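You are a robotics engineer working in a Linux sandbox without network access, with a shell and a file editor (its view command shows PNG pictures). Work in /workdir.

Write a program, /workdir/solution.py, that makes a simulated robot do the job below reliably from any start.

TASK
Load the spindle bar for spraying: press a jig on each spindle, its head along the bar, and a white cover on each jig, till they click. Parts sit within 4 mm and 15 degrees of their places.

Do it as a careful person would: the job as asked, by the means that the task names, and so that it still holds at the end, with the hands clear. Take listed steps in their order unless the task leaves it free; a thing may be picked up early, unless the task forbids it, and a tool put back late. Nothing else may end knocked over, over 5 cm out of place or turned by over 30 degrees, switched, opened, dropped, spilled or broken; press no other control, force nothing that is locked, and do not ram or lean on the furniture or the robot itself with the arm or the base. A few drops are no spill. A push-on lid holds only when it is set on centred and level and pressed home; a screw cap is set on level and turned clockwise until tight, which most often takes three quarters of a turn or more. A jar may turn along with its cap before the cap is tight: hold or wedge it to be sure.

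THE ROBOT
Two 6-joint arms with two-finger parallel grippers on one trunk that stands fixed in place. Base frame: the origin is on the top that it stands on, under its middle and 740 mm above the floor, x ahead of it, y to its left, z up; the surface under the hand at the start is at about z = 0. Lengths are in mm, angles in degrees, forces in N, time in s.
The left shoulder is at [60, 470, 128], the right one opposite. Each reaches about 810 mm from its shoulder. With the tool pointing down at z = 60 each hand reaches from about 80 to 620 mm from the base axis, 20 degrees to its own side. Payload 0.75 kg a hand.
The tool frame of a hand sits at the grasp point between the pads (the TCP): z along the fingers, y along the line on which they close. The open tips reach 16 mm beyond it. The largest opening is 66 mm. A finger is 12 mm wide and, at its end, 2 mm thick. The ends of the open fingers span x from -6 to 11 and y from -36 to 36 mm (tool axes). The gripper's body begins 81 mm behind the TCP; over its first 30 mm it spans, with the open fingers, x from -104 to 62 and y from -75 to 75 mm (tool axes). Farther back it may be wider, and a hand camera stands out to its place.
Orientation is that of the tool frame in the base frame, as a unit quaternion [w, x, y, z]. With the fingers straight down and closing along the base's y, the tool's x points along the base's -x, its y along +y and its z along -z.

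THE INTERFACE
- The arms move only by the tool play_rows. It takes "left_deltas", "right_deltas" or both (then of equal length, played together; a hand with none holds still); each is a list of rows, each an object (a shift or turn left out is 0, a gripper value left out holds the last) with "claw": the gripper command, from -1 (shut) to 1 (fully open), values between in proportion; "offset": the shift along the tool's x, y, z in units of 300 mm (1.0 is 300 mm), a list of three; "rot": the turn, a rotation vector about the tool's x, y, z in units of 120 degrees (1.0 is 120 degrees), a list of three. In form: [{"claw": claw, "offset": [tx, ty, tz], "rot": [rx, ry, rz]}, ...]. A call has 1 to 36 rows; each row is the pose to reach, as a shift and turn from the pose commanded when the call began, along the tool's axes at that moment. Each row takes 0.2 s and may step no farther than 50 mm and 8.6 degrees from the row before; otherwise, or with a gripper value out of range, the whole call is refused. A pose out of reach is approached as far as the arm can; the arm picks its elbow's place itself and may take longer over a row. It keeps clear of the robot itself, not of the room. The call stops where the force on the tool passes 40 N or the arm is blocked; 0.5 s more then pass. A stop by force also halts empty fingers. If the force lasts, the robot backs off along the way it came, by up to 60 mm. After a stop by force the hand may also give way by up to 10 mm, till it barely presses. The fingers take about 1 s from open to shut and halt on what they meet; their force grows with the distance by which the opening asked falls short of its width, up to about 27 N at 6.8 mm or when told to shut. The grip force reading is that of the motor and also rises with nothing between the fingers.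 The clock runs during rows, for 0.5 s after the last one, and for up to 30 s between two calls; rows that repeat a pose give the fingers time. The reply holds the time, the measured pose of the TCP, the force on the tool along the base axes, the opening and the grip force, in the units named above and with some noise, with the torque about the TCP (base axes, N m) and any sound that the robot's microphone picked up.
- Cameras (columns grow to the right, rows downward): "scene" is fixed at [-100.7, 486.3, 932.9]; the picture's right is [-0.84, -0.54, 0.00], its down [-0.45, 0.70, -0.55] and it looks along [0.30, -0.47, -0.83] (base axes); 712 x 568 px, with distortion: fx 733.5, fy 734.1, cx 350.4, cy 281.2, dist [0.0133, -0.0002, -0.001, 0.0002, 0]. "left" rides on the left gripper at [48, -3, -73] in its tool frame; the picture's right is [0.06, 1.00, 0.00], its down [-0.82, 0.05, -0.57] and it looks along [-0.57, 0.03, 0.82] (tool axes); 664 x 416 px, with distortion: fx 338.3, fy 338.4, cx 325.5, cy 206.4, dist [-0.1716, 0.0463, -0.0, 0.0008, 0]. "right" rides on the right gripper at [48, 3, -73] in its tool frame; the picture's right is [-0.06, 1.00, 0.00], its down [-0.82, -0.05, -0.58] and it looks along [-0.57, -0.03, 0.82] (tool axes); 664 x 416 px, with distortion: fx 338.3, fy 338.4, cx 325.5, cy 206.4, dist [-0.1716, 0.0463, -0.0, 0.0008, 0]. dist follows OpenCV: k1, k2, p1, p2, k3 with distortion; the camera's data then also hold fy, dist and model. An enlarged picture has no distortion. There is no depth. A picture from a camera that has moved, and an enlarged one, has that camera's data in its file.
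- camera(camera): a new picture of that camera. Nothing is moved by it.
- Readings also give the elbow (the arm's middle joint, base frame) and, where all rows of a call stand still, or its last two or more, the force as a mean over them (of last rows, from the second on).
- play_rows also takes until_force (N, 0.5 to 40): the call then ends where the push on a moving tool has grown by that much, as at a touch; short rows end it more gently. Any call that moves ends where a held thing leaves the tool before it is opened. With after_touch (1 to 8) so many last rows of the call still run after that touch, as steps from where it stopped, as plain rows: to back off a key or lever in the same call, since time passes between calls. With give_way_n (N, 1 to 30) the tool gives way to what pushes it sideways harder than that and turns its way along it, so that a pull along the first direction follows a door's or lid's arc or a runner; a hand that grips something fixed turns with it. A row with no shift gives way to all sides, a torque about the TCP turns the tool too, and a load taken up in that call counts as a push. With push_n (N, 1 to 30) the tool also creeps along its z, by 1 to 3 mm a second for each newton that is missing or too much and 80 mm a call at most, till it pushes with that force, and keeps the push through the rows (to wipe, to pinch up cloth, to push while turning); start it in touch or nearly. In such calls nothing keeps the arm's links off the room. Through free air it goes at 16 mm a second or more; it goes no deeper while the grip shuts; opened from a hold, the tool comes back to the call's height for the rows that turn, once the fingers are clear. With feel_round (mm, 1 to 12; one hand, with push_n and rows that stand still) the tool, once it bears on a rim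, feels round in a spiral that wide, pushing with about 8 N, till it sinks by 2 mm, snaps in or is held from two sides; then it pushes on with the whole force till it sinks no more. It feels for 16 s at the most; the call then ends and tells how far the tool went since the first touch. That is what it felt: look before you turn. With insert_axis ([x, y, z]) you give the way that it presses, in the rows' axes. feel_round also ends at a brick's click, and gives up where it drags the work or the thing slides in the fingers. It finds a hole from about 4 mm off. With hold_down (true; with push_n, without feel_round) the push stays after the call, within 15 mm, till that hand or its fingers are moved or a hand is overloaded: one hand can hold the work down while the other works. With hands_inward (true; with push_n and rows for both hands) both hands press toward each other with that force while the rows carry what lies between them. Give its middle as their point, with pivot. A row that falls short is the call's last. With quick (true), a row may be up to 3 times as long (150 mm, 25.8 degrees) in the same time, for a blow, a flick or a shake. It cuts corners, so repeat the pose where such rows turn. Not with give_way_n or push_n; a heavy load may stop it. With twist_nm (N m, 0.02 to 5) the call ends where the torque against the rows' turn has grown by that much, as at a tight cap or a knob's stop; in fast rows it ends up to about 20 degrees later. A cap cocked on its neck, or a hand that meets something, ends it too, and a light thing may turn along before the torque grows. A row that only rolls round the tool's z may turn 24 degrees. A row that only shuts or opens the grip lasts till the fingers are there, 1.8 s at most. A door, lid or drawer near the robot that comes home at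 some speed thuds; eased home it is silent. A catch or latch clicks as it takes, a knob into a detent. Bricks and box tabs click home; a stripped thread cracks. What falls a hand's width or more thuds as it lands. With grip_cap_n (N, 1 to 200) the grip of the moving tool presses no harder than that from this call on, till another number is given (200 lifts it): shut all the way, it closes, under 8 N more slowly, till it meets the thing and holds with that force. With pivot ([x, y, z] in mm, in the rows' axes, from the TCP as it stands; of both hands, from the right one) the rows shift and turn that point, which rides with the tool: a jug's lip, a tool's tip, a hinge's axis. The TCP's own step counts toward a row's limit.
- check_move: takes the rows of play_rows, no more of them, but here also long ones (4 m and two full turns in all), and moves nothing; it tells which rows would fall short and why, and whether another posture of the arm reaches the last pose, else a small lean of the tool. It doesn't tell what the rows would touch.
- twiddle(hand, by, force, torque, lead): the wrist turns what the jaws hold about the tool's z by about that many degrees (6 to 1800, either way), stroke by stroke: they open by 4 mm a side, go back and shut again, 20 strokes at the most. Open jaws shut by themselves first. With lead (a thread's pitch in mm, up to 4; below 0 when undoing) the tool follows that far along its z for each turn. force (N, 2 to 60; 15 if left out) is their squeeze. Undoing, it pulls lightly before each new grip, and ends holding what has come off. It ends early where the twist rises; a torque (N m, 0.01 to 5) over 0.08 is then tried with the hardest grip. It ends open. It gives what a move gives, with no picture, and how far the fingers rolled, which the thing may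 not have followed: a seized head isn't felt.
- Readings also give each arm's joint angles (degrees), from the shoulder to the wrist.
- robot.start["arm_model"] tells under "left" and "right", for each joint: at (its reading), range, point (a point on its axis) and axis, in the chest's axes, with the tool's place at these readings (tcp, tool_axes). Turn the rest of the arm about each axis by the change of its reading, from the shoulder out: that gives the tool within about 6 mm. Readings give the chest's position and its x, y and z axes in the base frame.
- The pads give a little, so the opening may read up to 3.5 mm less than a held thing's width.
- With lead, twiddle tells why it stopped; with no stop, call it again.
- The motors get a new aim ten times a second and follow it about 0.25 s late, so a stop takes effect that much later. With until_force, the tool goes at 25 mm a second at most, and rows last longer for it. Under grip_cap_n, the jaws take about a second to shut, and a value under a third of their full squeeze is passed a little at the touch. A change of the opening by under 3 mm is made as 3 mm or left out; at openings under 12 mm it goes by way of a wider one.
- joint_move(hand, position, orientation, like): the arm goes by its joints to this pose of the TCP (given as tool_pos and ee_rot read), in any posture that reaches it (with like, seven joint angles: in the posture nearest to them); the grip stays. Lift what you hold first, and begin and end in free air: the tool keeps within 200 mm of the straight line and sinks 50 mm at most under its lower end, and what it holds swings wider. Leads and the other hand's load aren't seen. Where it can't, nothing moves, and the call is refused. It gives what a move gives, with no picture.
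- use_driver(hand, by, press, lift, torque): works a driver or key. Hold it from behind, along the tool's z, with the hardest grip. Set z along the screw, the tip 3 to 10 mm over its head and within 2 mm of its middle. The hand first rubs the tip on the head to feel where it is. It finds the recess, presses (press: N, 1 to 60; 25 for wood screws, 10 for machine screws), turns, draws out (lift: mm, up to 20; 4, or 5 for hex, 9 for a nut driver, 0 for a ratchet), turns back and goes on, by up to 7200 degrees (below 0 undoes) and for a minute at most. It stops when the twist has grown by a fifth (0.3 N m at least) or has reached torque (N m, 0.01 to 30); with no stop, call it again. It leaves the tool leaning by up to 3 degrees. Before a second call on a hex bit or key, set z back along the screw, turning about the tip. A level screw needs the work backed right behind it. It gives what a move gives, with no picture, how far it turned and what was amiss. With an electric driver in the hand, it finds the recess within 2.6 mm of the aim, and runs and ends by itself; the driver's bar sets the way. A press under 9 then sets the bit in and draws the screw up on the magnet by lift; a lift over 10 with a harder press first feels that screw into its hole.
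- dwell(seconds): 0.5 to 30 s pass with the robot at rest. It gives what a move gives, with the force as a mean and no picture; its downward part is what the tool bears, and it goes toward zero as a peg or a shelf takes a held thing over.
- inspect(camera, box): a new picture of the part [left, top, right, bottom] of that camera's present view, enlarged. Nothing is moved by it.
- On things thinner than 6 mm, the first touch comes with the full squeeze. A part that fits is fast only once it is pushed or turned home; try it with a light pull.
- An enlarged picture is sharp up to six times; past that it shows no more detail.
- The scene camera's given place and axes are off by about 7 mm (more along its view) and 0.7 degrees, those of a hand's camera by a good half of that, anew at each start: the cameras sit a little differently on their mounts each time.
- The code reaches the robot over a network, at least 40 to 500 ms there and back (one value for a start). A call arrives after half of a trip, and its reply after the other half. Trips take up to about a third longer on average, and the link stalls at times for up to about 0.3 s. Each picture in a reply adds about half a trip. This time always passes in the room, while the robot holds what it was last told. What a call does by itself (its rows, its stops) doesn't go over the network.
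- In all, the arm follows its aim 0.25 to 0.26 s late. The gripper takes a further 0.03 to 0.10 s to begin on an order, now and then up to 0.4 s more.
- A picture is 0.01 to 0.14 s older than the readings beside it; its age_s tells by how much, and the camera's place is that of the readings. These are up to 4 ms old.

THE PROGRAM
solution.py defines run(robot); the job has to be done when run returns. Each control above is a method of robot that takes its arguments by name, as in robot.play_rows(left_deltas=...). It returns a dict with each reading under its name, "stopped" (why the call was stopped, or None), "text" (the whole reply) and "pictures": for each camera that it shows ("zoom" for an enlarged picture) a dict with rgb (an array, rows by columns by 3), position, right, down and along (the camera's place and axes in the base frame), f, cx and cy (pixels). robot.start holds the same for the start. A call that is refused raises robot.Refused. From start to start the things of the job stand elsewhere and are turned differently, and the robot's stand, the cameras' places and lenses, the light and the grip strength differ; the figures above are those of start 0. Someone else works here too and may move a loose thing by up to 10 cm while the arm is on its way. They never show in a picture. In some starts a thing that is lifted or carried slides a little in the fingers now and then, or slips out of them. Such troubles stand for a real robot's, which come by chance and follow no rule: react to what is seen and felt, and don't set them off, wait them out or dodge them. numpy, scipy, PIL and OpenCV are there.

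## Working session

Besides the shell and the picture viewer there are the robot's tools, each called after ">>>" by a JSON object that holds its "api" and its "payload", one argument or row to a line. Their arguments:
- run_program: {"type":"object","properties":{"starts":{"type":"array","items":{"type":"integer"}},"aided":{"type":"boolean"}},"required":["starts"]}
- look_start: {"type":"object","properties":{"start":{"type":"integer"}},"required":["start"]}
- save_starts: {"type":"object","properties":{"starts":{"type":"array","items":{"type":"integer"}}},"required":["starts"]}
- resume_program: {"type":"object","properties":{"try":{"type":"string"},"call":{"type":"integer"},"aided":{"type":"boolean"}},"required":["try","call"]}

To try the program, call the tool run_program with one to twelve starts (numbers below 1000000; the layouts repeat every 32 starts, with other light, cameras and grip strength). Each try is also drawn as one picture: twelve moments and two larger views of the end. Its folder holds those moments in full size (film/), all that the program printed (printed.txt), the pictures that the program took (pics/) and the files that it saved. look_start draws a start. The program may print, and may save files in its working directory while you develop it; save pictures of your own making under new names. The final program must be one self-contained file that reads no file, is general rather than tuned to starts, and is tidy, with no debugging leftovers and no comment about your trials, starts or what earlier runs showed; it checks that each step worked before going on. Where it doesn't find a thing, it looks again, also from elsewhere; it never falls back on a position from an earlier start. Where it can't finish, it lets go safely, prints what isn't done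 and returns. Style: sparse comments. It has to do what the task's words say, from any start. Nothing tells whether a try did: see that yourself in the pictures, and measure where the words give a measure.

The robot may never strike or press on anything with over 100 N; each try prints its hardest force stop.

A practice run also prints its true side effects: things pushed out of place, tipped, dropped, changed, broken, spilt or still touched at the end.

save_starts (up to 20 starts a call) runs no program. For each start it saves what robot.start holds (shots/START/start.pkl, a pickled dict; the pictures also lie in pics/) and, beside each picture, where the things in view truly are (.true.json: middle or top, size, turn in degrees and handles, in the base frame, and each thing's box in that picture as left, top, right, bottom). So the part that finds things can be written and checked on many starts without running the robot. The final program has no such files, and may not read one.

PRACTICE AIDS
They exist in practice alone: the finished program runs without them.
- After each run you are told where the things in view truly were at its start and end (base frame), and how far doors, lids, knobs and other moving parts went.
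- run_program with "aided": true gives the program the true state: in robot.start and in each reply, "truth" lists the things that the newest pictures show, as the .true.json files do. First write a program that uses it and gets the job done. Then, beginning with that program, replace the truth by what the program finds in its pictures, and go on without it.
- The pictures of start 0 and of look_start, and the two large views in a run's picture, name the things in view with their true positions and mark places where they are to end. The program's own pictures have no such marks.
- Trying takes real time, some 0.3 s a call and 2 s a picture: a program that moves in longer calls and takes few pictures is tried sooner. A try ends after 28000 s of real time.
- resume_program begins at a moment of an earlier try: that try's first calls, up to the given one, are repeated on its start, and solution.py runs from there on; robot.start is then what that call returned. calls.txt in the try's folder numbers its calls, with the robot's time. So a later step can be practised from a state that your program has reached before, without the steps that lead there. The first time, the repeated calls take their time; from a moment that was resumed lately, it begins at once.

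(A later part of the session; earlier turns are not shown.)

```bash
cd /workdir && cat src/c_view.py src/d_fit.py
```

```text
# ---------------------------------------------------------------- pictures and calibration

CANVAS = (800, 480)


def camera_pose(picture):
    axes = np.c_[picture["right"], picture["down"], picture["along"]]
    return pose(Rotation.from_matrix(axes).as_matrix(), picture["position"])


class Model:
    """How an arm and its camera truly stand, against what their readings say."""

    # Spread of the errors: six joints, camera turn, camera shift, base tilt, base shift, lens.
    SPREAD = np.array([0.6] * 3 + [3.0] * 3 + [0.3] * 3 + [3.0] * 3 + [0.2] * 2 + [2.0] * 3 + [0.4, 0.7, 0.7])

    def __init__(self, side, start):
        self.side = side
        picture = start["pictures"][side]
        signs = [-1, 1, 1, -1, 1, -1] if side == "left" else 1
        q = np.array(start["arm_model"][side]["at"])[[0, 1, 3, 4, 5, 6]] * signs
        self.given_mount = inv(forward(side, q)[0]) @ camera_pose(picture)
        self.given_f = picture["f"]
        K = np.array([[picture["f"], 0, picture["cx"]], [0, picture.get("fy", picture["f"]), picture["cy"]], [0, 0, 1]])
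        straight = np.array([[picture["f"], 0, CANVAS[0] / 2], [0, picture["f"], CANVAS[1] / 2], [0, 0, 1]])
        self.maps = cv2.initUndistortRectifyMap(K, np.array(picture.get("dist", np.zeros(5))), None, straight, CANVAS, cv2.CV_32FC1)
        height, width = picture["rgb"].shape[:2]
        self.frame = (self.maps[0] > 2) & (self.maps[0] < width - 3) & (self.maps[1] > 2) & (self.maps[1] < height - 3)
        self.level = np.eye(4)
        self.set_errors(np.zeros(len(self.SPREAD)))

    def set_errors(self, e):
        self.errors, self.offsets = e, e[:6]
        self.mount = pose(rot(e[6:9]), e[9:12]) @ self.given_mount
        foot = SHOULDER[self.side] * [1, 1, 0]
        self.base = self.level @ pose(rot([e[12], e[13], 0]), foot + e[14:17]) @ shift(-foot)
        self.f = self.given_f * (1 + e[17] / 100)
        self.centre = np.array(CANVAS) / 2 + e[18:20]

    def tool(self, q):
        return self.base @ forward(self.side, q + self.offsets)[0]

    def solve(self, T):
        return inverse(self.side, inv(self.base) @ T) - self.offsets


class View:
    """An undistorted picture of a hand camera."""

    def __init__(self, picture, model, opening):
        self.model, self.opening = model, opening
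        self.q = inverse(model.side, camera_pose(picture) @ inv(model.given_mount))
        self.rgb = cv2.remap(picture["rgb"], *model.maps, cv2.INTER_CUBIC, borderMode=cv2.BORDER_REPLICATE)
        self.locate()

    def locate(self):
        self.tool = self.model.tool(self.q)
        self.pose = self.tool @ self.model.mount
        self.eye, self.from_base = self.pose[:3, 3], inv(self.pose)
        free = self.model.frame.astype(np.uint8)
        for sign in (-1, 1):
            sections = finger_corners(self.opening, sign, 0.7)[2:]
            for pair in zip(sections, sections[1:]):
                outline = self.project(apply(self.tool, np.vstack(pair)))
                cv2.fillConvexPoly(free, cv2.convexHull(np.int32(np.rint(outline))), 0)
        self.free = cv2.erode(free, np.ones((3, 3), np.uint8))

    def project(self, points):
        local = apply(self.from_base, points)
        return self.model.centre + self.model.f * local[..., :2] / np.maximum(local[..., 2:], 5)

    def hide(self, points):
        """Leaves out the part of the picture that these points span."""
        cv2.fillConvexPoly(self.free, cv2.convexHull(np.int32(np.rint(self.project(points)))), 0)
        self.free = cv2.erode(self.free, np.ones((5, 5), np.uint8))

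    def shows(self, pixels):
        return sample(self.free, pixels, cv2.INTER_NEAREST) > 0


def sample(image, pixels, mode=cv2.INTER_LINEAR):
    """Image values at pixel positions (..., 2); zero outside."""
    flat = np.reshape(pixels, (-1, 2)).astype(np.float32)
    padded = np.zeros((len(flat) // 256 + 1, 256, 2), np.float32)
    padded.reshape(-1, 2)[:len(flat)] = flat
    values = cv2.remap(image, padded, None, mode)
    return values.reshape(-1, *image.shape[2:])[:len(flat)].reshape(np.shape(pixels)[:-1] + image.shape[2:])


def features(view):
    gray = cv2.cvtColor(view.rgb, cv2.COLOR_RGB2GRAY)
    mask = view.free & (cv2.blur(view.rgb.max(2), (5, 5)) > 50)
    keys, desc = cv2.SIFT_create(900, contrastThreshold=0.02).detectAndCompute(gray, mask)
    if len(keys) < 12:
        return np.zeros((0, 2)), None
    return np.array([k.pt for k in keys]) - 0.25, np.sqrt(desc / desc.sum(1, keepdims=True))


def match_views(views):
    """Rows of: view, other view, pixel, other pixel."""
    rows = [np.zeros((0, 6))]
    found = [(k, *features(view)) for k, view in enumerate(views)]
    for (i, at_i, desc_i), (j, at_j, desc_j) in itertools.combinations([f for f in found if len(f[1])], 2):
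        likeness = desc_i @ desc_j.T
        best = likeness.argmax(1)
        second, first = np.partition(likeness, -2, axis=1)[:, -2:].T
        keep = (1 - first < 0.55 * (1 - second)) & (likeness.argmax(0)[best] == np.arange(len(best)))
        if keep.sum() < 12:
            continue
        a, b = at_i[keep], at_j[best[keep]]
        rays = [(at - v.model.centre) / v.model.f for at, v in ((a, views[i]), (b, views[j]))]
        inliers = cv2.findEssentialMat(*rays, np.eye(3), cv2.USAC_DEFAULT, 0.999, 0.004)[1]
        if inliers is not None and inliers.sum() >= 12:
            keep = np.flatnonzero(inliers)
            keep = keep[::1 + len(keep) // 80]
            rows.append(np.c_[np.full(len(keep), i), np.full(len(keep), j), a[keep], b[keep]])
    return np.vstack(rows)


def calibrate(models, views):
    """Fits the arms' errors so that rays to the same features meet. Returns how many do."""
    matches = match_views(views)
    i, j = matches[:, :2].astype(int).T
    q = np.array([v.q for v in views])
    spread = np.tile(Model.SPREAD, len(models))

    def misses(x):
        cameras, lenses = np.zeros((len(views), 4, 4)), np.zeros((len(views), 3))
        for model, errors in zip(models, np.split(x, len(models))):
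            model.set_errors(errors.copy())
            own = np.array([v.model is model for v in views])
            cameras[own], lenses[own] = model.tool(q[own]) @ model.mount, (*model.centre, model.f)
        a, b = (np.einsum("nij,nj->ni", cameras[k, :3, :3], unit(np.c_[at - lenses[k, :2], lenses[k, 2]]))
                for k, at in ((i, matches[:, 2:4]), (j, matches[:, 4:6])))
        baseline = unit(cameras[j, :3, 3] - cameras[i, :3, 3])
        across_a, across_b = np.cross(baseline, a), np.cross(baseline, b)
        return lenses[i, 2] * np.sum(across_a * b, 1) / np.sqrt(np.sum(across_a ** 2 + across_b ** 2, 1) + 1e-9)

    x = np.concatenate([model.errors for model in models])
    for tolerance in (30, 20, 12, 7, 4, 2, 1, 0.7, 0.5, 0.5, 0.5):
        r = misses(x)
        J = np.stack([misses(x + 1e-3 * step) - r for step in np.eye(len(x))], 1) / 1e-3
        weight = (1 + (r / tolerance) ** 2) ** -1.5 / (2 * tolerance) ** 2
        x = x - np.linalg.solve(J.T @ (J * weight[:, None]) + np.diag(spread ** -2), J.T @ (weight * r) + x / spread ** 2)
    agreeing = int(np.sum(np.abs(misses(x)) < 0.7))
    for view in views:
        view.locate()
    return agreeing



# ---------------------------------------------------------------- finding things

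GREEN, ORANGE, GREY, DARK, WHITE, PALE = range(6)


def ramp(value, zero, one):
    return np.clip((value - zero) / (one - zero), 0, 1)


def colour_classes(view):
    """How much each pixel belongs to each colour; the table's green is the reference."""
    rgb = cv2.GaussianBlur(view.rgb.astype(np.float32), (0, 0), 0.7)
    red, green, blue = np.moveaxis(rgb, 2, 0)
    chroma = (red - green) / (red + green + 16)
    table = (chroma < -0.24) & (green > blue) & (view.free > 0)
    level, tint = (float(np.median(a[table])) for a in (green, chroma)) if table.sum() > 3000 else (120, -0.31)
    light = rgb.mean(2) / level
    greens, oranges = ramp(chroma, -0.11, -0.2), ramp(chroma, 0.03, 0.13)
    neutral = 1 - greens - oranges
    darks, whites = neutral * ramp(light, 0.8, 0.55), neutral * ramp(light, 1.2, 1.5)
    pale = ramp(chroma, tint + 0.02, tint + 0.08) * ramp(chroma, -0.06, -0.13) * ramp(light, 0.7, 0.85)
    return np.dstack([greens, oranges, neutral - darks - whites, darks, whites, pale])


class Volume:
    """For each cell of a box, the mean colour classes that the views see through it."""

    def __init__(self, views, low, high, cell=3.0):
        self.low, self.cell = np.array(low, float), cell
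        nx, ny, nz = self.size = np.ceil((np.array(high) - self.low) / cell).astype(int) + 1
        total = np.zeros((2, nz, nx, ny, 4), np.float32)
        for view in views:
            free = view.free.astype(np.float32)[..., None]
            layers = np.split(np.dstack([colour_classes(view) * free, free, free]), 2, axis=2)
            K = np.array([[view.model.f, 0, view.model.centre[0]], [0, view.model.f, view.model.centre[1]], [0, 0, 1]])
            P = K @ (view.from_base @ shift(self.low))[:3] * [cell, cell, cell, 1]
            depth = P[2, 0] * np.arange(nx)[:, None] + P[2, 1] * np.arange(ny) + P[2, 3]
            for k in range(nz):
                H = np.c_[P[:, 1], P[:, 0], P[:, 3] + k * P[:, 2]]
                ahead = depth + k * P[2, 2]
                weight = ((ahead > 40) / (ahead ** 2 + 250 ** 2) * 250 ** 2).astype(np.float32)[..., None]
                for half, layer in zip(total, layers):
                    half[k] += weight * cv2.warpPerspective(layer, H, (ny, nx), flags=cv2.INTER_LINEAR | cv2.WARP_INVERSE_MAP)
        self.seen = np.moveaxis(total[1, ..., 3], 0, 2).copy()
        self.colours = [np.moveaxis(total[k // 4, ..., k % 4], 0, 2) / (self.seen + 0.1) for k in range(6)]

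    def centres(self, index):
        return self.low + self.cell * index

    def erase(self, colour, near):
        """Takes a colour out of the cells for which near(points) holds."""
        index = np.argwhere(self.colours[colour] > 0.15)
        self.colours[colour][tuple(index[near(self.centres(index))].T)] = 0

    def search(self, template, seeds, rotations, count):
        """The best distinct poses of a template, a list of (points, weights by colour)."""
        pad = int(max(norm(points, axis=1).max() for points, _ in template) / self.cell) + 2
        reach = np.array([pad, pad, pad if len(rotations) > len(YAWS) else 16])
        low, high = seeds.min(0) - reach, seeds.max(0) + reach + 1
        crop = tuple(slice(max(a, 0), b) for a, b in zip(low, high))
        margins = np.c_[np.maximum(-low, 0), np.maximum(high - self.size, 0)]
        strides = np.array([(high - low)[1] * (high - low)[2], (high - low)[2], 1])
        origins = ((seeds - low) @ strides).astype(np.int32)
        score = np.zeros((len(rotations), len(seeds)), np.float32)
        for points, weights in template:
            field = np.pad(sum(w * self.colours[colour][crop] for colour, w in weights.items()), margins, "edge").ravel()
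            offsets = (np.rint(points @ rotations.swapaxes(1, 2) / self.cell) @ strides).astype(np.int32)
            for row, offset in zip(score, offsets):
                row += field[offset[:, None] + origins].mean(0)
        sample_size = min(4000, score.size - 1)
        rotation, seed = np.nonzero(score >= np.partition(score.ravel(), -sample_size)[-sample_size])
        order = np.argsort(-score[rotation, seed])
        poses, found = pose(rotations[rotation[order]], self.centres(seeds[seed[order]])), []
        while len(poses) and len(found) < count:
            found.append(poses[0])
            moved, turned = gap(poses, poses[0])
            poses = poses[moved / 14 + turned / 40 > 1]
        return found


def outline(shape, T, view, limit=220):
    """Points of a shape's outline that a view shows, with the outward directions there."""
    ray = shape.edge_at - apply(inv(T), view.eye)
    normal = np.cross(ray, shape.edge_along)
    a, b = (np.einsum("ij,ij->i", normal, side) for side in (shape.side_a, shape.side_b))
    pick = np.flatnonzero(a * b > 0)
    pick = pick[view.shows(view.project(apply(T, shape.edge_at[pick])))]
    length = np.cumsum(norm(normal[pick], axis=1) / norm(ray[pick], axis=1))
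    if len(pick):
        pick = pick[np.unique(length // max(2.0, length[-1] / limit), return_index=True)[1]]
    at, ray, normal = shape.edge_at[pick], unit(ray[pick]), -np.sign(a[pick, None]) * unit(normal[pick])
    outer = np.ones(len(at), bool)
    if shape.field is not None:
        keep = ~shape.hides(at + 1.5 * normal, -ray)
        at, ray, normal = at[keep], ray[keep], normal[keep]
        outer = ~shape.hides(at + 1.5 * normal, ray)
    return apply(T, at), normal @ T[:3, :3].T, np.cross(ray, normal) @ T[:3, :3].T, outer


def edge_profiles(shape, T, view, reach):
    """Colour profiles across a shape's outline in a view."""
    at, normal, along, outer = outline(shape, T, view)
    pixels = view.project(at)
    tangent = unit(view.project(at + along) - pixels)
    across = tangent[:, ::-1] * [1, -1]
    scale = np.sum((view.project(at + normal) - pixels) * across, 1)
    across, scale = across * np.sign(scale)[:, None], np.abs(scale) + 1e-6
    step = np.maximum(0.7, reach * scale / 9)
    line = pixels[:, None] + (step[:, None] * np.arange(-11, 12))[..., None] * across[:, None]
    profile = sum(sample(view.rgb, line + k * tangent[:, None]).astype(np.float32) for k in (-1, 0, 1)) / 3
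    return at, normal, outer, scale, step, profile, view.shows(line)


def edge_candidates(profile, shown, solid):
    """Where along each profile there are edges, and how sure each one is."""
    rise = norm(profile[:, 2:] - profile[:, :-2], axis=2) / (profile[:, 1:-1].mean(2) + 60)
    before, here, after = rise[:, :-2], rise[:, 1:-1], rise[:, 2:]
    place = np.arange(-9, 10) + 0.5 * (after - before) / np.maximum(2 * here - before - after, 1e-6)
    sure = here ** 2 / (here ** 2 + 0.1 ** 2) * (here >= before) * (here > after) * shown[:, :-4] * shown[:, 4:]
    if solid:
        red, green = profile[:, :-4, 0], profile[:, :-4, 1]
        sure = sure * ramp((red - green) / (red + green + 16), -0.26, -0.17)
    return place, sure


LOOSE, UPRIGHT = (20, 20, 20, 15, 15, 15), (0.3, 0.3, 5, 10, 10, 3)


def fit(shape, T, views, spread=LOOSE, reaches=(7, 4, 2.5), solid=True):
    """Moves a shape until its outline lies on the pictures' edges. Returns the pose and the share that does.

    spread tells how far the first guess may be off: turns about, and shifts along, the shape's own axes.
    """
    middle, start = shift(shape.centre), T
    stiffness = np.diag(np.array(spread, float) ** -2)
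    for reach in reaches:
        at, normal, outer, scale, step, profile, shown = (
            np.concatenate(column) for column in zip(*(edge_profiles(shape, T, view, reach) for view in views)))
        if outer.sum() < 15:
            return T, 0.0
        place, sure = edge_candidates(profile, shown, solid)
        place = place * (step / scale)[:, None]
        arm, normal = apply(inv(T @ middle), at), normal @ T[:3, :3]
        J = np.c_[np.radians(np.cross(arm, normal)), normal]
        so_far = inv(start @ middle) @ T @ middle
        so_far = np.r_[rotvec(so_far[:3, :3]), so_far[:3, 3]]
        noise = (0.7 / scale) ** 2 + 0.5 ** 2
        x, rows = np.zeros(6), np.arange(len(at))
        for width in reach * np.array([0.55, 0.45, 0.35, 0.28, 0.2, 0.15]):
            miss = place - (J @ x)[:, None]
            likely = sure * np.exp(-0.5 * miss ** 2 / (noise + width ** 2)[:, None])
            best = likely.argmax(1)
            weight = likely[rows, best] * np.where(outer, 0.25, 0.1) / (noise + 0.3 * width ** 2)
            x += np.linalg.solve(J.T @ (J * weight[:, None]) + stiffness,
                                 J.T @ (weight * miss[rows, best]) - stiffness @ (so_far + x))
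        T = T @ middle @ pose(rot(x[:3]), x[3:]) @ inv(middle)
    agree = (sure * np.exp(-0.5 * (place - (J @ x)[:, None]) ** 2 / (1.5 * noise)[:, None])).max(1)
    return T, float(np.average(agree, weights=np.where(outer, 1, 0.3) * np.minimum(scale, 1.5)))


def best_views(shape, T, views, count=8):
    points = apply(T, shape.points[::len(shape.points) // 60])
    merit = [view.shows(view.project(points)).mean() ** 2 / np.median(norm(points - view.eye, axis=1)) for view in views]
    return [views[k] for k in np.argsort(merit)[::-1][:count] if merit[k] > 0.1 * max(merit)]


def rim(x, y, z):
    return refine(box_sides((-x, x), (-y, y), (z, z)), max(x, y) / 6)[0]


def all_rotations(directions=240, rolls=16):
    k = np.arange(directions) + 0.5
    tilts = spin(2, 137.508 * k) @ spin(1, np.degrees(np.arccos(1 - 2 * k / directions)))
    return (tilts[:, None] @ spin(2, np.arange(rolls) * 360 / rolls)).reshape(-1, 3, 3)


ROTATIONS, YAWS = all_rotations(), spin(2, np.arange(0, 360, 2))

BAR.template = [(grid(np.linspace(-268, 268, 15), [-18, 0, 18], [16]), {GREY: 1, PALE: -1}),
                (rim(283, 33, 16), {GREY: -1}), (grid(PINS, [0], [24, 36]), {DARK: 1})]
RACK.template = [(rim(128, 14, 30), {WHITE: 1}), (rim(142, 27, 30), {WHITE: -1}), (grid(HOLES, [0], [30]), {DARK: 0.5})]
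TRAY.template = [(rim(82, 60, 7), {PALE: 1}), (rim(95, 73, 7), {PALE: -1})]
LEAFLET.template = [(grid(np.linspace(-203, 203, 15), [-7, -30], [3]), {WHITE: 1, GREEN: -0.5}),
                    (grid(np.linspace(-203, 203, 15), [6], [0]), {WHITE: -1, GREEN: 0.5}),
                    (grid([-204, 204], [-6, -12], [0]), {GREEN: -0.5}), (grid([-217, 217], [-4, -10], [0]), {GREEN: 0.5})]

# A part's template is centred on its anchor, a point that shows its colour from all sides.
JIG.colour, JIG.anchor, JIG.halo, JIG.flatness = ORANGE, np.array([0, 4.7, 55]), 8, 0.02
JIG.template = [(grid([0], [0], [3, 9, 15, 21, 27]), {DARK: 1, GREY: 0.4}),
                (np.array([(0, 0, 42), (0, 2.5, 48), (0, 4.7, 55), (0, 7, 62), (0, 9, 69)]), {ORANGE: 1}),
                (grid([-27, -14, 14, 27], [9], [72]), {ORANGE: 0.6, GREY: 0.2}),
                (grid([-28, -14, 14, 28], [-6, 7], [84, 95]), {ORANGE: 0.8, GREY: 0.8}),
                (np.vstack([grid([-13, 13], [3], [45, 58]), grid([-26, 26], [8], [60]), grid([-40, 40], [4], [75, 90])]), {ORANGE: -1})]
JIG.twins = pose(spin(2, [0, 180]))
COVER.colour, COVER.anchor, COVER.halo, COVER.flatness = WHITE, np.zeros(3), 13, 0.05
COVER.template = [(np.vstack([grid([-30, -15, 0, 15, 30], [-11, 11], [-9, 6]), grid([-30, -15, 0, 15, 30], [0], [13])]), {WHITE: 1, GREY: 0.5, GREEN: -1}),
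                  (np.vstack([grid([-24, 0, 24], [-20, 20], [0]), grid([-24, 0, 24], [0], [-22, 22]), grid([-43, 43], [-6, 6], [0])]), {WHITE: -1})]
COVER.twins = pose(spin(0, [0, 90, 180, 270]))


def find_fixture(shape, volume, colour, height, rises=(0,), rotations=YAWS[:90], where=None):
    """The pose of a thing that stands on the table and shows this colour above its origin."""
    floor = int(round(-volume.low[2] / volume.cell))
    layer = ndimage.uniform_filter(volume.colours[colour][:, :, floor + int(height / volume.cell)], 5)
    if where is not None:
        layer = layer * where(volume.centres(grid(*map(range, layer.shape), [floor]))).reshape(layer.shape)
    cells = np.argwhere(layer >= max(0.35 * layer.max(), np.quantile(layer, 0.8)))
    seeds = np.vstack([np.c_[cells, np.full(len(cells), floor + rise)] for rise in rises])
    return volume.search(shape.template, seeds, rotations, 1)[0]


def rest_near(shape, T):
    """The nearest pose in which the part lies flat, with the spread that is left to it."""
    centre = apply(T, shape.centre)
    rest = max(shape.rests[:, 1], key=lambda rest: rest[2, :3] @ T[2, :3])
    up = T[:3, :3] @ rest[2, :3]
    R = rot(unit(np.cross(up, UP)) * angle_between(up, UP)) @ T[:3, :3]
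    level = np.abs(rest[2, :3]) > 0.9
    return pose(R, centre - R @ shape.centre), np.r_[np.where(level, 20, 0.7), np.full(3, 10)]


def refit(shape, T, views, loyalty=0.04):
    """Fits a part near T and in its look-alike poses. Lying flat is preferred, and T's own way up by loyalty."""
    found = []
    for twin, bonus in zip(shape.twins, (loyalty, 0, 0, 0)):
        loose, score = fit(shape, T @ twin, views)
        flat, spread = rest_near(shape, loose)
        flat, flat_score = fit(shape, flat, views, spread)
        found += [(score + bonus, loose, score), (flat_score + bonus + shape.flatness, flat, flat_score)]
    return max(found, key=lambda option: option[0])[1:]


def best_fit(shape, guesses, views):
    near = best_views(shape, guesses[0], views)
    if not near:
        return guesses[0], 0.0
    T = max((fit(shape, guess, near) for guess in guesses), key=lambda found: found[1])[0]
    return refit(shape, T, best_views(shape, T, views, 10) or near, 0)


def overlap(shape, A, B):
    return np.mean(shape.distance(apply(inv(A) @ B, shape.points)) < 2.5)


def find_parts(shape, volume, views, wanted):
    """Poses and scores of loose parts, found one colour blob after the other."""
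    found = []
    template = [(points - shape.anchor, weights) for points, weights in shape.template]
    for _ in range(2 * wanted + 3):
        blobs = ndimage.uniform_filter(volume.colours[shape.colour], 3)
        peak = np.array(np.unravel_index(blobs.argmax(), blobs.shape))
        if blobs.max() < 0.3 or sum(score > 0.42 for _, score in found) >= wanted:
            break
        seeds = np.argwhere(blobs > 0.5 * blobs.max())
        seeds = seeds[norm(seeds - peak, axis=1) < 45 / volume.cell]
        seeds = seeds[np.argsort(-blobs[tuple(seeds.T)])[:1200:2]]
        guesses = [T @ shift(-shape.anchor) for T in volume.search(template, seeds, ROTATIONS, 10)]
        T, score = best_fit(shape, guesses, views)
        rivals = [other for other in found if overlap(shape, T, other[0]) > (0.3 if score > 0.42 else 0.15)]
        if score > 0.34 and all(score > other[1] + 0.02 for other in rivals):
            found = [other for other in found if all(other is not rival for rival in rivals)] + [(T, score)]
            volume.erase(shape.colour, lambda points: shape.distance(apply(inv(T), points)) < shape.halo)
        else:
            volume.erase(shape.colour, lambda points: norm(points - volume.centres(peak), axis=1) < 25)
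    return sorted(found, key=lambda part: -part[1])[:wanted]
```

```bash
cd /workdir && cat src/e_scene.py src/f_arm.py
```

```text
# ---------------------------------------------------------------- the scene

STAND = np.vstack([refine(lathe([(50, 0), (50, 60), (35, 110), (30, 420)]), 9).reshape(-1, 3)] + [
    refine(lathe([(105, 0), (105, 22), (72, 22), (72, 90), (60, 170)], *SHOULDER[side][:2]), 9).reshape(-1, 3) for side in SIDES])
WORK_LOW, WORK_HIGH = (0, -500, -9), (600, 540, 108)


class Part:
    def __init__(self, shape, T, score=1.0):
        self.shape, self.pose = shape, T
        self.score = score      # how well that pose fits the pictures
        self.pin = None         # the spindle that it is on
        self.home = False       # whether it has clicked there
        self.moves = 0          # how often it has been put down
        self.presses = 0        # and pressed on

    @property
    def centre(self):
        return apply(self.pose, self.shape.centre)

    @property
    def points(self):
        return apply(self.pose, self.shape.points)

    def lay(self):
        """Puts a pose that is nearly at rest on the table exactly there, and no pose below it."""
        rest = max(self.shape.rests[:, 1], key=lambda rest: rest[2, :3] @ self.pose[2, :3])
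        flat = rest_near(self.shape, self.pose)[0]
        flat = raised(flat, rest[2, 3] - flat[2, 3])
        if np.abs(apply(flat, self.shape.points) - self.points).max() < 3.5 and apply(flat, self.shape.centre)[2] > self.centre[2] - 2:
            self.pose = flat
        self.pose = raised(self.pose, max(0, -self.points[:, 2].min()))


class Scene:
    def __init__(self):
        self.bar = self.rack = self.tray = self.leaflet = None
        self.parts = []
        self.failed = []        # tool poses at which a grasp went wrong

    def of(self, shape):
        return [part for part in self.parts if part.shape is shape]

    @property
    def loose(self):
        return [part for part in self.parts if part.pin is None]

    def on_pin(self, shape, pin):
        return next((part for part in self.of(shape) if part.pin == pin), None)

    def place(self, shape, pin):
        """The pose of a jig or cover that is home on this spindle."""
        jig = self.on_pin(JIG, pin)
        seat = jig.pose if jig else self.bar @ shift(PINS[pin], 0, SEAT_HEIGHT)
        return seat if shape is JIG else seat @ shift(0, 0, COVER_HEIGHT)

    def open_pins(self, shape):
        return [pin for pin in range(6) if not self.on_pin(shape, pin)]

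    def jigs_to_come(self):
        return np.vstack([np.zeros((0, 3))] + [apply(self.place(JIG, pin), JIG.points) for pin in self.open_pins(JIG)]).astype(np.float32)

    def cloud(self, *without):
        """Surface points of all that a hand must keep clear of, apart from the table."""
        points = [STAND] + [part.points for part in self.parts if part not in without]
        if self.bar is not None:
            tent = (LEAFLET.points - LEAFLET.centre) * [1.04, 1.03, 1.02] + LEAFLET.centre
            points += [apply(self.bar, BAR.points), apply(self.rack, RACK.points), apply(self.tray, TRAY.points), apply(self.leaflet, tent)]
        return np.vstack(points).astype(np.float32)

    def behind_bar(self, points):
        return apply(inv(self.bar), points)[..., 1] * np.sign(self.bar[0, 1])

    def find_fixtures(self, volume, views):
        if self.bar is None:
            for name, shape, colour, height in (("bar", BAR, GREY, 16), ("rack", RACK, WHITE, 30)):
                T = find_fixture(shape, volume, colour, height, (-1, 0, 1))
                setattr(self, name, fit(shape, T, best_views(shape, T, views, 12), UPRIGHT)[0])
        self.tray = find_fixture(TRAY, volume, PALE, 7, where=lambda points: (self.behind_bar(points) < -60) & (np.abs(points[:, 1]) < 400))
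        T = find_fixture(LEAFLET, volume, WHITE, 3, (0,), YAWS[YAWS[:, 0, 1] < -0.8], lambda points: self.behind_bar(points) > 20)
        near = best_views(LEAFLET, T, views, 14)
        self.leaflet = max((fit(LEAFLET, T @ shift(0, y, 0), near, UPRIGHT) for y in (0, 7, 14)), key=lambda found: found[1])[0]

    def check_mounted(self, views):
        """Scores the topmost part on each spindle; one that stands proud isn't home."""
        for pin in range(6):
            part = self.on_pin(COVER, pin) or self.on_pin(JIG, pin)
            near = part and best_views(part.shape, part.pose, views, 10)
            if near:
                found, part.score = fit(part.shape, part.pose, near, (4, 4, 15, 3, 3, 6))
                log('  mounted', part.shape.name, pin, diff(part.pose, found), round(part.score, 2))  #dev
                if part.score > 0.45 and found[2, 3] > part.pose[2, 3] + 4:
                    part.home = False

    def find_loose_parts(self, volume, views):
        mounted = [part for part in self.parts if part.pin is not None]
        for colour in (ORANGE, WHITE):
            volume.erase(colour, lambda points: self.in_leaflet(points, 0.5 if colour == WHITE else -0.3))
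            for part in mounted:
                volume.erase(colour, lambda points: part.shape.distance(apply(inv(part.pose), points)) < 13)
        volume.erase(WHITE, self.in_rack)
        self.parts = []
        for shape in (JIG, COVER):
            known = [part for part in mounted if part.shape is shape]
            sure = [part for part in known if part.score > 0.35]
            found = [Part(shape, *found) for found in find_parts(shape, volume, views, 6 - len(sure))]
            self.parts += sure + sorted(found + [part for part in known if part not in sure],
                                        key=lambda part: -(0.45 if part.home else part.score))[:6 - len(sure)]

    def read(self, views):
        """Finds the fixtures and all parts."""
        volume = Volume(views, WORK_LOW, WORK_HIGH)
        self.find_fixtures(volume, views)
        self.check_mounted(views)
        self.find_loose_parts(volume, views)

    def in_leaflet(self, points, slope):
        x, y, z = apply(inv(self.leaflet), points).T
        return (np.abs(x) < 212 + np.maximum(0, slope * z - 0.5 * y)) & (y < 4 + slope * z)

    def in_rack(self, points):
        x, y, z = apply(inv(self.rack), points).T
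        return (np.abs(x) < np.where(z < 15, 158, 139)) & (np.abs(y) < 24) & (z < 48)

    def level(self):
        """Moves everything so that the table is at z = 0, and returns that move."""
        feet = [apply(self.bar, [x, 0, 0]) for x in (-200, 0, 200)] + [apply(self.rack, [x, 0, 0]) for x in (-100, 100)]
        lying = [part.points for part in self.parts if abs(part.pose[2, 2]) < 0.12 and abs(part.pose[2, 0]) < 0.08]
        feet = np.array(feet + [[*points.mean(0)[:2], points[:, 2].min()] for points in lying])
        A, plane = np.c_[feet[:, :2], np.ones(len(feet))], np.array([0, 0, self.bar[2, 3]])
        for tolerance in (4, 2, 1, 1):
            weight = 1 / (1 + ((A @ plane - feet[:, 2]) / tolerance) ** 2) ** 2
            plane = np.linalg.solve(A.T @ (A * weight[:, None]) + np.diag([1e4, 1e4, 0]), A.T @ (weight * feet[:, 2]))
        move = pose(rot(np.degrees([-plane[1], plane[0], 0])), [0, 0, -plane[2]])
        self.bar, self.rack, self.leaflet = move @ self.bar, move @ self.rack, move @ self.leaflet
        for part in self.parts:
            part.pose = move @ part.pose
        return move


def table_clearance(poses, opening):
    """Height of the hand's lowest point; the gripper's body counts as 6 mm larger."""
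    corners = hand_corners(opening)
    heights = poses[..., 2, :3] @ corners.T + poses[..., 2, 3:]
    return (heights - 6 * (corners[:, 2] < -60)).min(-1)


def clearance(T, opening, cloud, held=None, limit=15.0):
    """Distance of the hand at T, and of a held (shape, pose in the hand), from the cloud."""
    local = (cloud - T[:3, 3].astype(np.float32)) @ T[:3, :3].astype(np.float32)
    x, y, z = local.T
    least = limit
    near = local[(np.abs(x) < 28 + limit) & (np.abs(y) < opening / 2 + 26 + limit) & (z < 16 + limit) & (z > -73 - limit)]
    if len(near):
        least = min(least, finger_distance(near, opening).min())
    near = local[(z < limit - 64) & (z > -260) & (np.abs(y) < 81 + limit) & (np.abs(x + 22) < 91 + limit)]
    if len(near):
        least = min(least, body_distance(near).min() - 5)
    if held is not None:
        shape, in_hand = held
        near = local[(np.abs(local - apply(in_hand, shape.centre).astype(np.float32)) < shape.radius + limit).all(1)]
        if len(near):
            least = min(least, shape.distance(apply(inv(in_hand), near)).min())
    return float(least)


# ---------------------------------------------------------------- arms

MIRROR = np.array([-1, 1, 1, -1, 1, -1])
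PARK = np.array([0.0, -30, 100, 0, 100, 0])
# Postures of the left arm from which its camera sees the table from many sides.
SURVEY = np.array([[-12, -28, 116, -8, 90, 56], [-6, -4, 90, -2, 100, 80], [2, 10, 68, -14, 116, 144], [-8, -24, 114, -26, 60, 146],
                   [-70, -2, 104, 56, 34, 120], [-48, 20, 66, -4, 50, 112], [-22, 0, 94, -50, 96, 0], [-74, 34, 42, 40, 90, -96],
                   [-72, -22, 106, -20, 72, -66], [-72, -30, 128, 2, 72, -58], [-70, -28, 124, 0, 66, -116],
                   [-28, -6, 106, -64, 60, -76]], float)
# The joints have friction and are soft: the command must lead them, turning backward and forward, and more under a load.
LEADS = np.array([[-0.12, -0.15, 0, -0.2, -0.18, -0.2], [0.08, -0.2, 0, 0.2, 0.25, 0.15]])
LIFT_LEADS = np.array([[0, 0, 0], [1.75, 2.25, 1], [-3.3, 2.3, 1], [0, 0, 0], [0, 0, 0], [0, 0, 0]])     # per metre of reach
GIVE = np.array([0.2, 0.2, 0.2, 0.7, 0.7, 0.7])     # per N m
WIDE, NARROW = 12.0, 7.0        # by how much the fingers open beyond a part


class Trouble(Exception):
    """A step didn't work."""


class NoWay(Trouble):
    """A move wasn't begun."""


class Arm:
    """One arm. Joint angles are as the robot reads them; tool poses are the corrected ones."""

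    def __init__(self, robot, side, scene):
        self.robot, self.side, self.scene = robot, side, scene
        self.held = None        # (part, its pose in the hand)
        self.model = Model(side, robot.start)
        self.clicked = False
        self.take(robot.start)
        self.command, self.anchored = self.q, False
        self.leads = LEADS.copy()

    def take(self, reply):
        w, *xyz = reply[self.side + "_ee_rot"]
        self.q = inverse(self.side, pose(Rotation.from_quat([*xyz, w]).as_matrix(), reply[self.side + "_tool_pos"]))
        self.opening = float(reply[self.side + "_opening"])
        self.force = np.array(reply[self.side + "_force"])
        self.reply = reply
        heard = [line for line in reply.get("text", "").splitlines() if line.startswith("heard")]
        self.clicked |= any(word in line for line in heard for word in ("snap", "click"))
        if 'clock' in reply and hasattr(self, 'command'): DATA.append((self.side, self.q, self.command, self.force, reply[self.side + '_moment'], self.anchored, 0))  #dev
        if heard or reply.get('stopped'): log('   !!', self.side, heard, reply.get('stopped'), reply['clock'])  #dev

    @property
    def tool(self):
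        return self.model.tool(self.q)

    def lead(self, q, way):
        """By how much the command must lead joints that turn this way (-1 to 1)."""
        tool, elbow, wrist = forward(self.side, q)
        reach = (np.array([elbow, wrist, tool[:3, 3]]) - SHOULDER[self.side]) @ spin(2, q[0])[:, 0] / 1000
        return (1 - way) / 2 * (self.leads[0] - LIFT_LEADS @ reach) + (1 + way) / 2 * self.leads[1]

    def anchor(self):
        """Makes the commanded pose a known one again."""
        self.command, self.anchored = self.q + self.lead(self.q, 0), True
        T = forward(self.side, self.command)[0]
        *xyz, w = Rotation.from_matrix(T[:3, :3]).as_quat().tolist()
        self.take(self.robot.joint_move(hand=self.side, position=T[:3, 3].tolist(), orientation=[w, *xyz]))

    def play(self, path, opening=None, **options):
        """Plays joint angles as rows. Returns why it stopped, or None."""
        path = list(path)
        while path:
            back = inv(forward(self.side, self.command)[0])
            rows = []
            for q in path[:36]:
                step = back @ forward(self.side, q)[0]
                turn = rotvec(step[:3, :3])
                if rows and (norm(turn) > 115 or norm(step[:3, 3]) > 290):
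                    break
                rows.append({"offset": (step[:3, 3] / 300).tolist(), "rot": (turn / 120).tolist()})
                if opening is not None:
                    rows[-1]["claw"] = float(np.clip(opening / 33 - 1, -1, 1))
            self.command, path = path[len(rows) - 1], path[len(rows):]
            self.take(self.robot.play_rows(**{self.side + "_deltas": rows}, **options))
            if self.reply["stopped"] or "push_n" in options:
                self.command, self.anchored = self.q, False
                return self.reply["stopped"]
        return None

    def steps(self, corners, shift_step=40, turn_step=7.5):
        """Rows along straight joint paths from the commanded angles through the corners."""
        path = [self.command]
        for q in corners:
            fine = np.linspace(path[-1], q, 21)
            poses = forward(self.side, fine)[0]
            moved, turned = gap(poses[1:], poses[:-1])
            count = 20 * max(moved.max() / shift_step, turned.max() / turn_step, np.abs(fine[1] - fine[0]).max() / (1.5 * turn_step))
            path += list(np.linspace(path[-1], q, int(count) + 2)[1:])
        return path[1:]

    def go(self, *corners, opening=None):
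        if not self.anchored:
            self.anchor()
        way = corners[-1] - ([self.q] + list(corners))[-2]
        last = corners[-1] + self.lead(corners[-1], np.clip(way, -1, 1))
        stopped = self.play(self.steps([*corners[:-1], last]) + [last], opening)
        if stopped:
            raise Trouble(stopped)

    def look(self):
        return View(self.robot.camera(camera=self.side)["pictures"][self.side], self.model, self.opening)

    def is_free(self, corners, cloud, opening, margin=12.0):
        """Whether the straight joint paths through the corners keep clear; near the ends it may be tighter."""
        counts = [int(np.abs(b - a) @ [0.7, 0.7, 0.6, 0.3, 0.3, 0.2] + 2) for a, b in zip(corners, corners[1:])]
        q = np.vstack([np.linspace(a, b, n) for a, b, n in zip(corners, corners[1:], counts)])
        poses = self.model.tool(q)
        held = self.held and (self.held[0].shape, self.held[1])
        heights = table_clearance(poses, opening)
        if held:
            heights = np.minimum(heights, apply(poses @ held[1], held[0].points[::5])[..., 2].min(1))

        def spare(k):
            return min(heights[k], clearance(poses[k], opening, cloud, held))

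        moved = np.r_[0, np.cumsum(np.abs(np.diff(q, axis=0)).max(1))]
        needed = np.minimum(margin, np.minimum(spare(0) + moved, max(spare(-1), -1) + moved[-1] - moved) - 1)
        return room(q[1:]).min() > min(0, room(q[0])) and all(spare(k) >= needed[k] for k in np.argsort(heights))

    def route(self, start, goal, cloud, opening):
        """Corners of a free joint path, or None."""
        def raised(q, by):
            return q - by * np.array([0, 1, 0.25, 0, 0, 0])

        options = [[]] + [[raised(start, a)] * (a > 0) + [raised(goal, b)] * (b > 0)
                          for a, b in sorted(itertools.product((0, 8, 18, 32), repeat=2), key=sum)[1:]]
        random = np.random.default_rng(0)
        for _ in range(60):
            ends = [raised(q, random.uniform(0, 35)) + random.normal(0, [5, 0, 8, 8, 8, 10]) for q in (start, goal)]
            options.append([ends[0], (start + goal) / 2 * [1, 0, 0, 1, 0, 1] + PARK, ends[1]] if random.random() < 0.5 else ends)
        return next((via + [goal] for via in options if self.is_free([start, *via, goal], cloud, opening)), None)

    def travel(self, goal, opening=None):
        """Goes through free air to these joint angles."""
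        cloud = self.scene.cloud(*(self.held or ())[:1])
        cloud, widest = cloud[thin_out(cloud, 5)], max(self.opening, opening or 0)
        corners = room(goal) > 0 and clearance(self.model.tool(goal), widest, cloud) > -2 and self.route(self.q, goal, cloud, widest)
        if not corners:
            raise NoWay("no free way")
        self.go(*corners, opening=opening)

    def park(self):
        if np.abs(self.q - PARK).max() > 5:
            self.travel(PARK)

    def glide(self, T, step=8.0, learn=True, **options):
        """Takes the tool straight to T. Returns why it stopped, or None."""
        moved, turned = gap(self.tool, T)
        count = max(2, int(max(moved / step, turned / 4)) + 1)
        path = self.model.solve(blend(self.tool, T, np.arange(1, count + 1) / count))
        if room(path).min() < -4:
            raise NoWay("out of reach")
        if not self.anchored:
            self.anchor()
        rows, reached, way = [self.command], self.q, np.zeros(6)
        for q in path:
            turning = np.abs(q - reached) > 0.08
            way = np.where(turning, np.sign(q - reached), way)
            rows.append(np.where(turning, q + self.lead(q, way), rows[-1]))
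            reached = np.where(turning, q, reached)
        stopped = self.play(self.steps(rows[1:]), **options)
        if learn and not stopped:
            self.leads += 0.4 * np.clip(path[-1] - self.q, -1, 1) * [way < 0, way > 0] - 0.05 * (self.leads - LEADS)
        return stopped

    def reach(self, T, **options):
        stopped = self.glide(T, **options)
        if stopped:
            raise Trouble(stopped)

    def settle(self, T, tolerance=1.0, tries=5, point=FINGER_TIP):
        """Corrects the command until this point of the tool rests where T has it."""
        for _ in range(tries):
            if norm(apply(self.tool, point) - apply(T, point)) < tolerance:
                break
            self.reach(T)

    def back_out(self):
        """Goes from among things into free air; empty fingers open first."""
        cloud = self.scene.cloud(*(self.held or ())[:1])
        if not self.anchored:
            self.anchor()
        if not self.held and self.opening < 60:
            self.grip(self.opening + WIDE)
        if apply(self.tool, FINGER_TIP)[2] > 190:
            return
        ways = [raised(self.tool, up) @ shift(0, 0, -back) for up, back in ((0, 45), (30, 35), (60, 0), (0, 20))]
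        for T in sorted(ways, key=lambda T: -min(6, clearance(T, self.opening, cloud)))[::1]:
            if not (self.held and T[2, 3] < self.tool[2, 3] + 50):
                with contextlib.suppress(NoWay):
                    self.glide(T, learn=False)
                    break

    def grip(self, opening, **options):
        self.play([self.command] * 2, opening, **options)

    def lead_for(self, force, point):
        """By how much the command must lead the joints to exert this force at a point."""
        local = apply(inv(self.tool), point)
        levers = (apply(self.model.tool(self.q + 0.01 * np.eye(6)), local) - point) / np.radians(0.01) / 1000
        return GIVE * (levers @ force)
```

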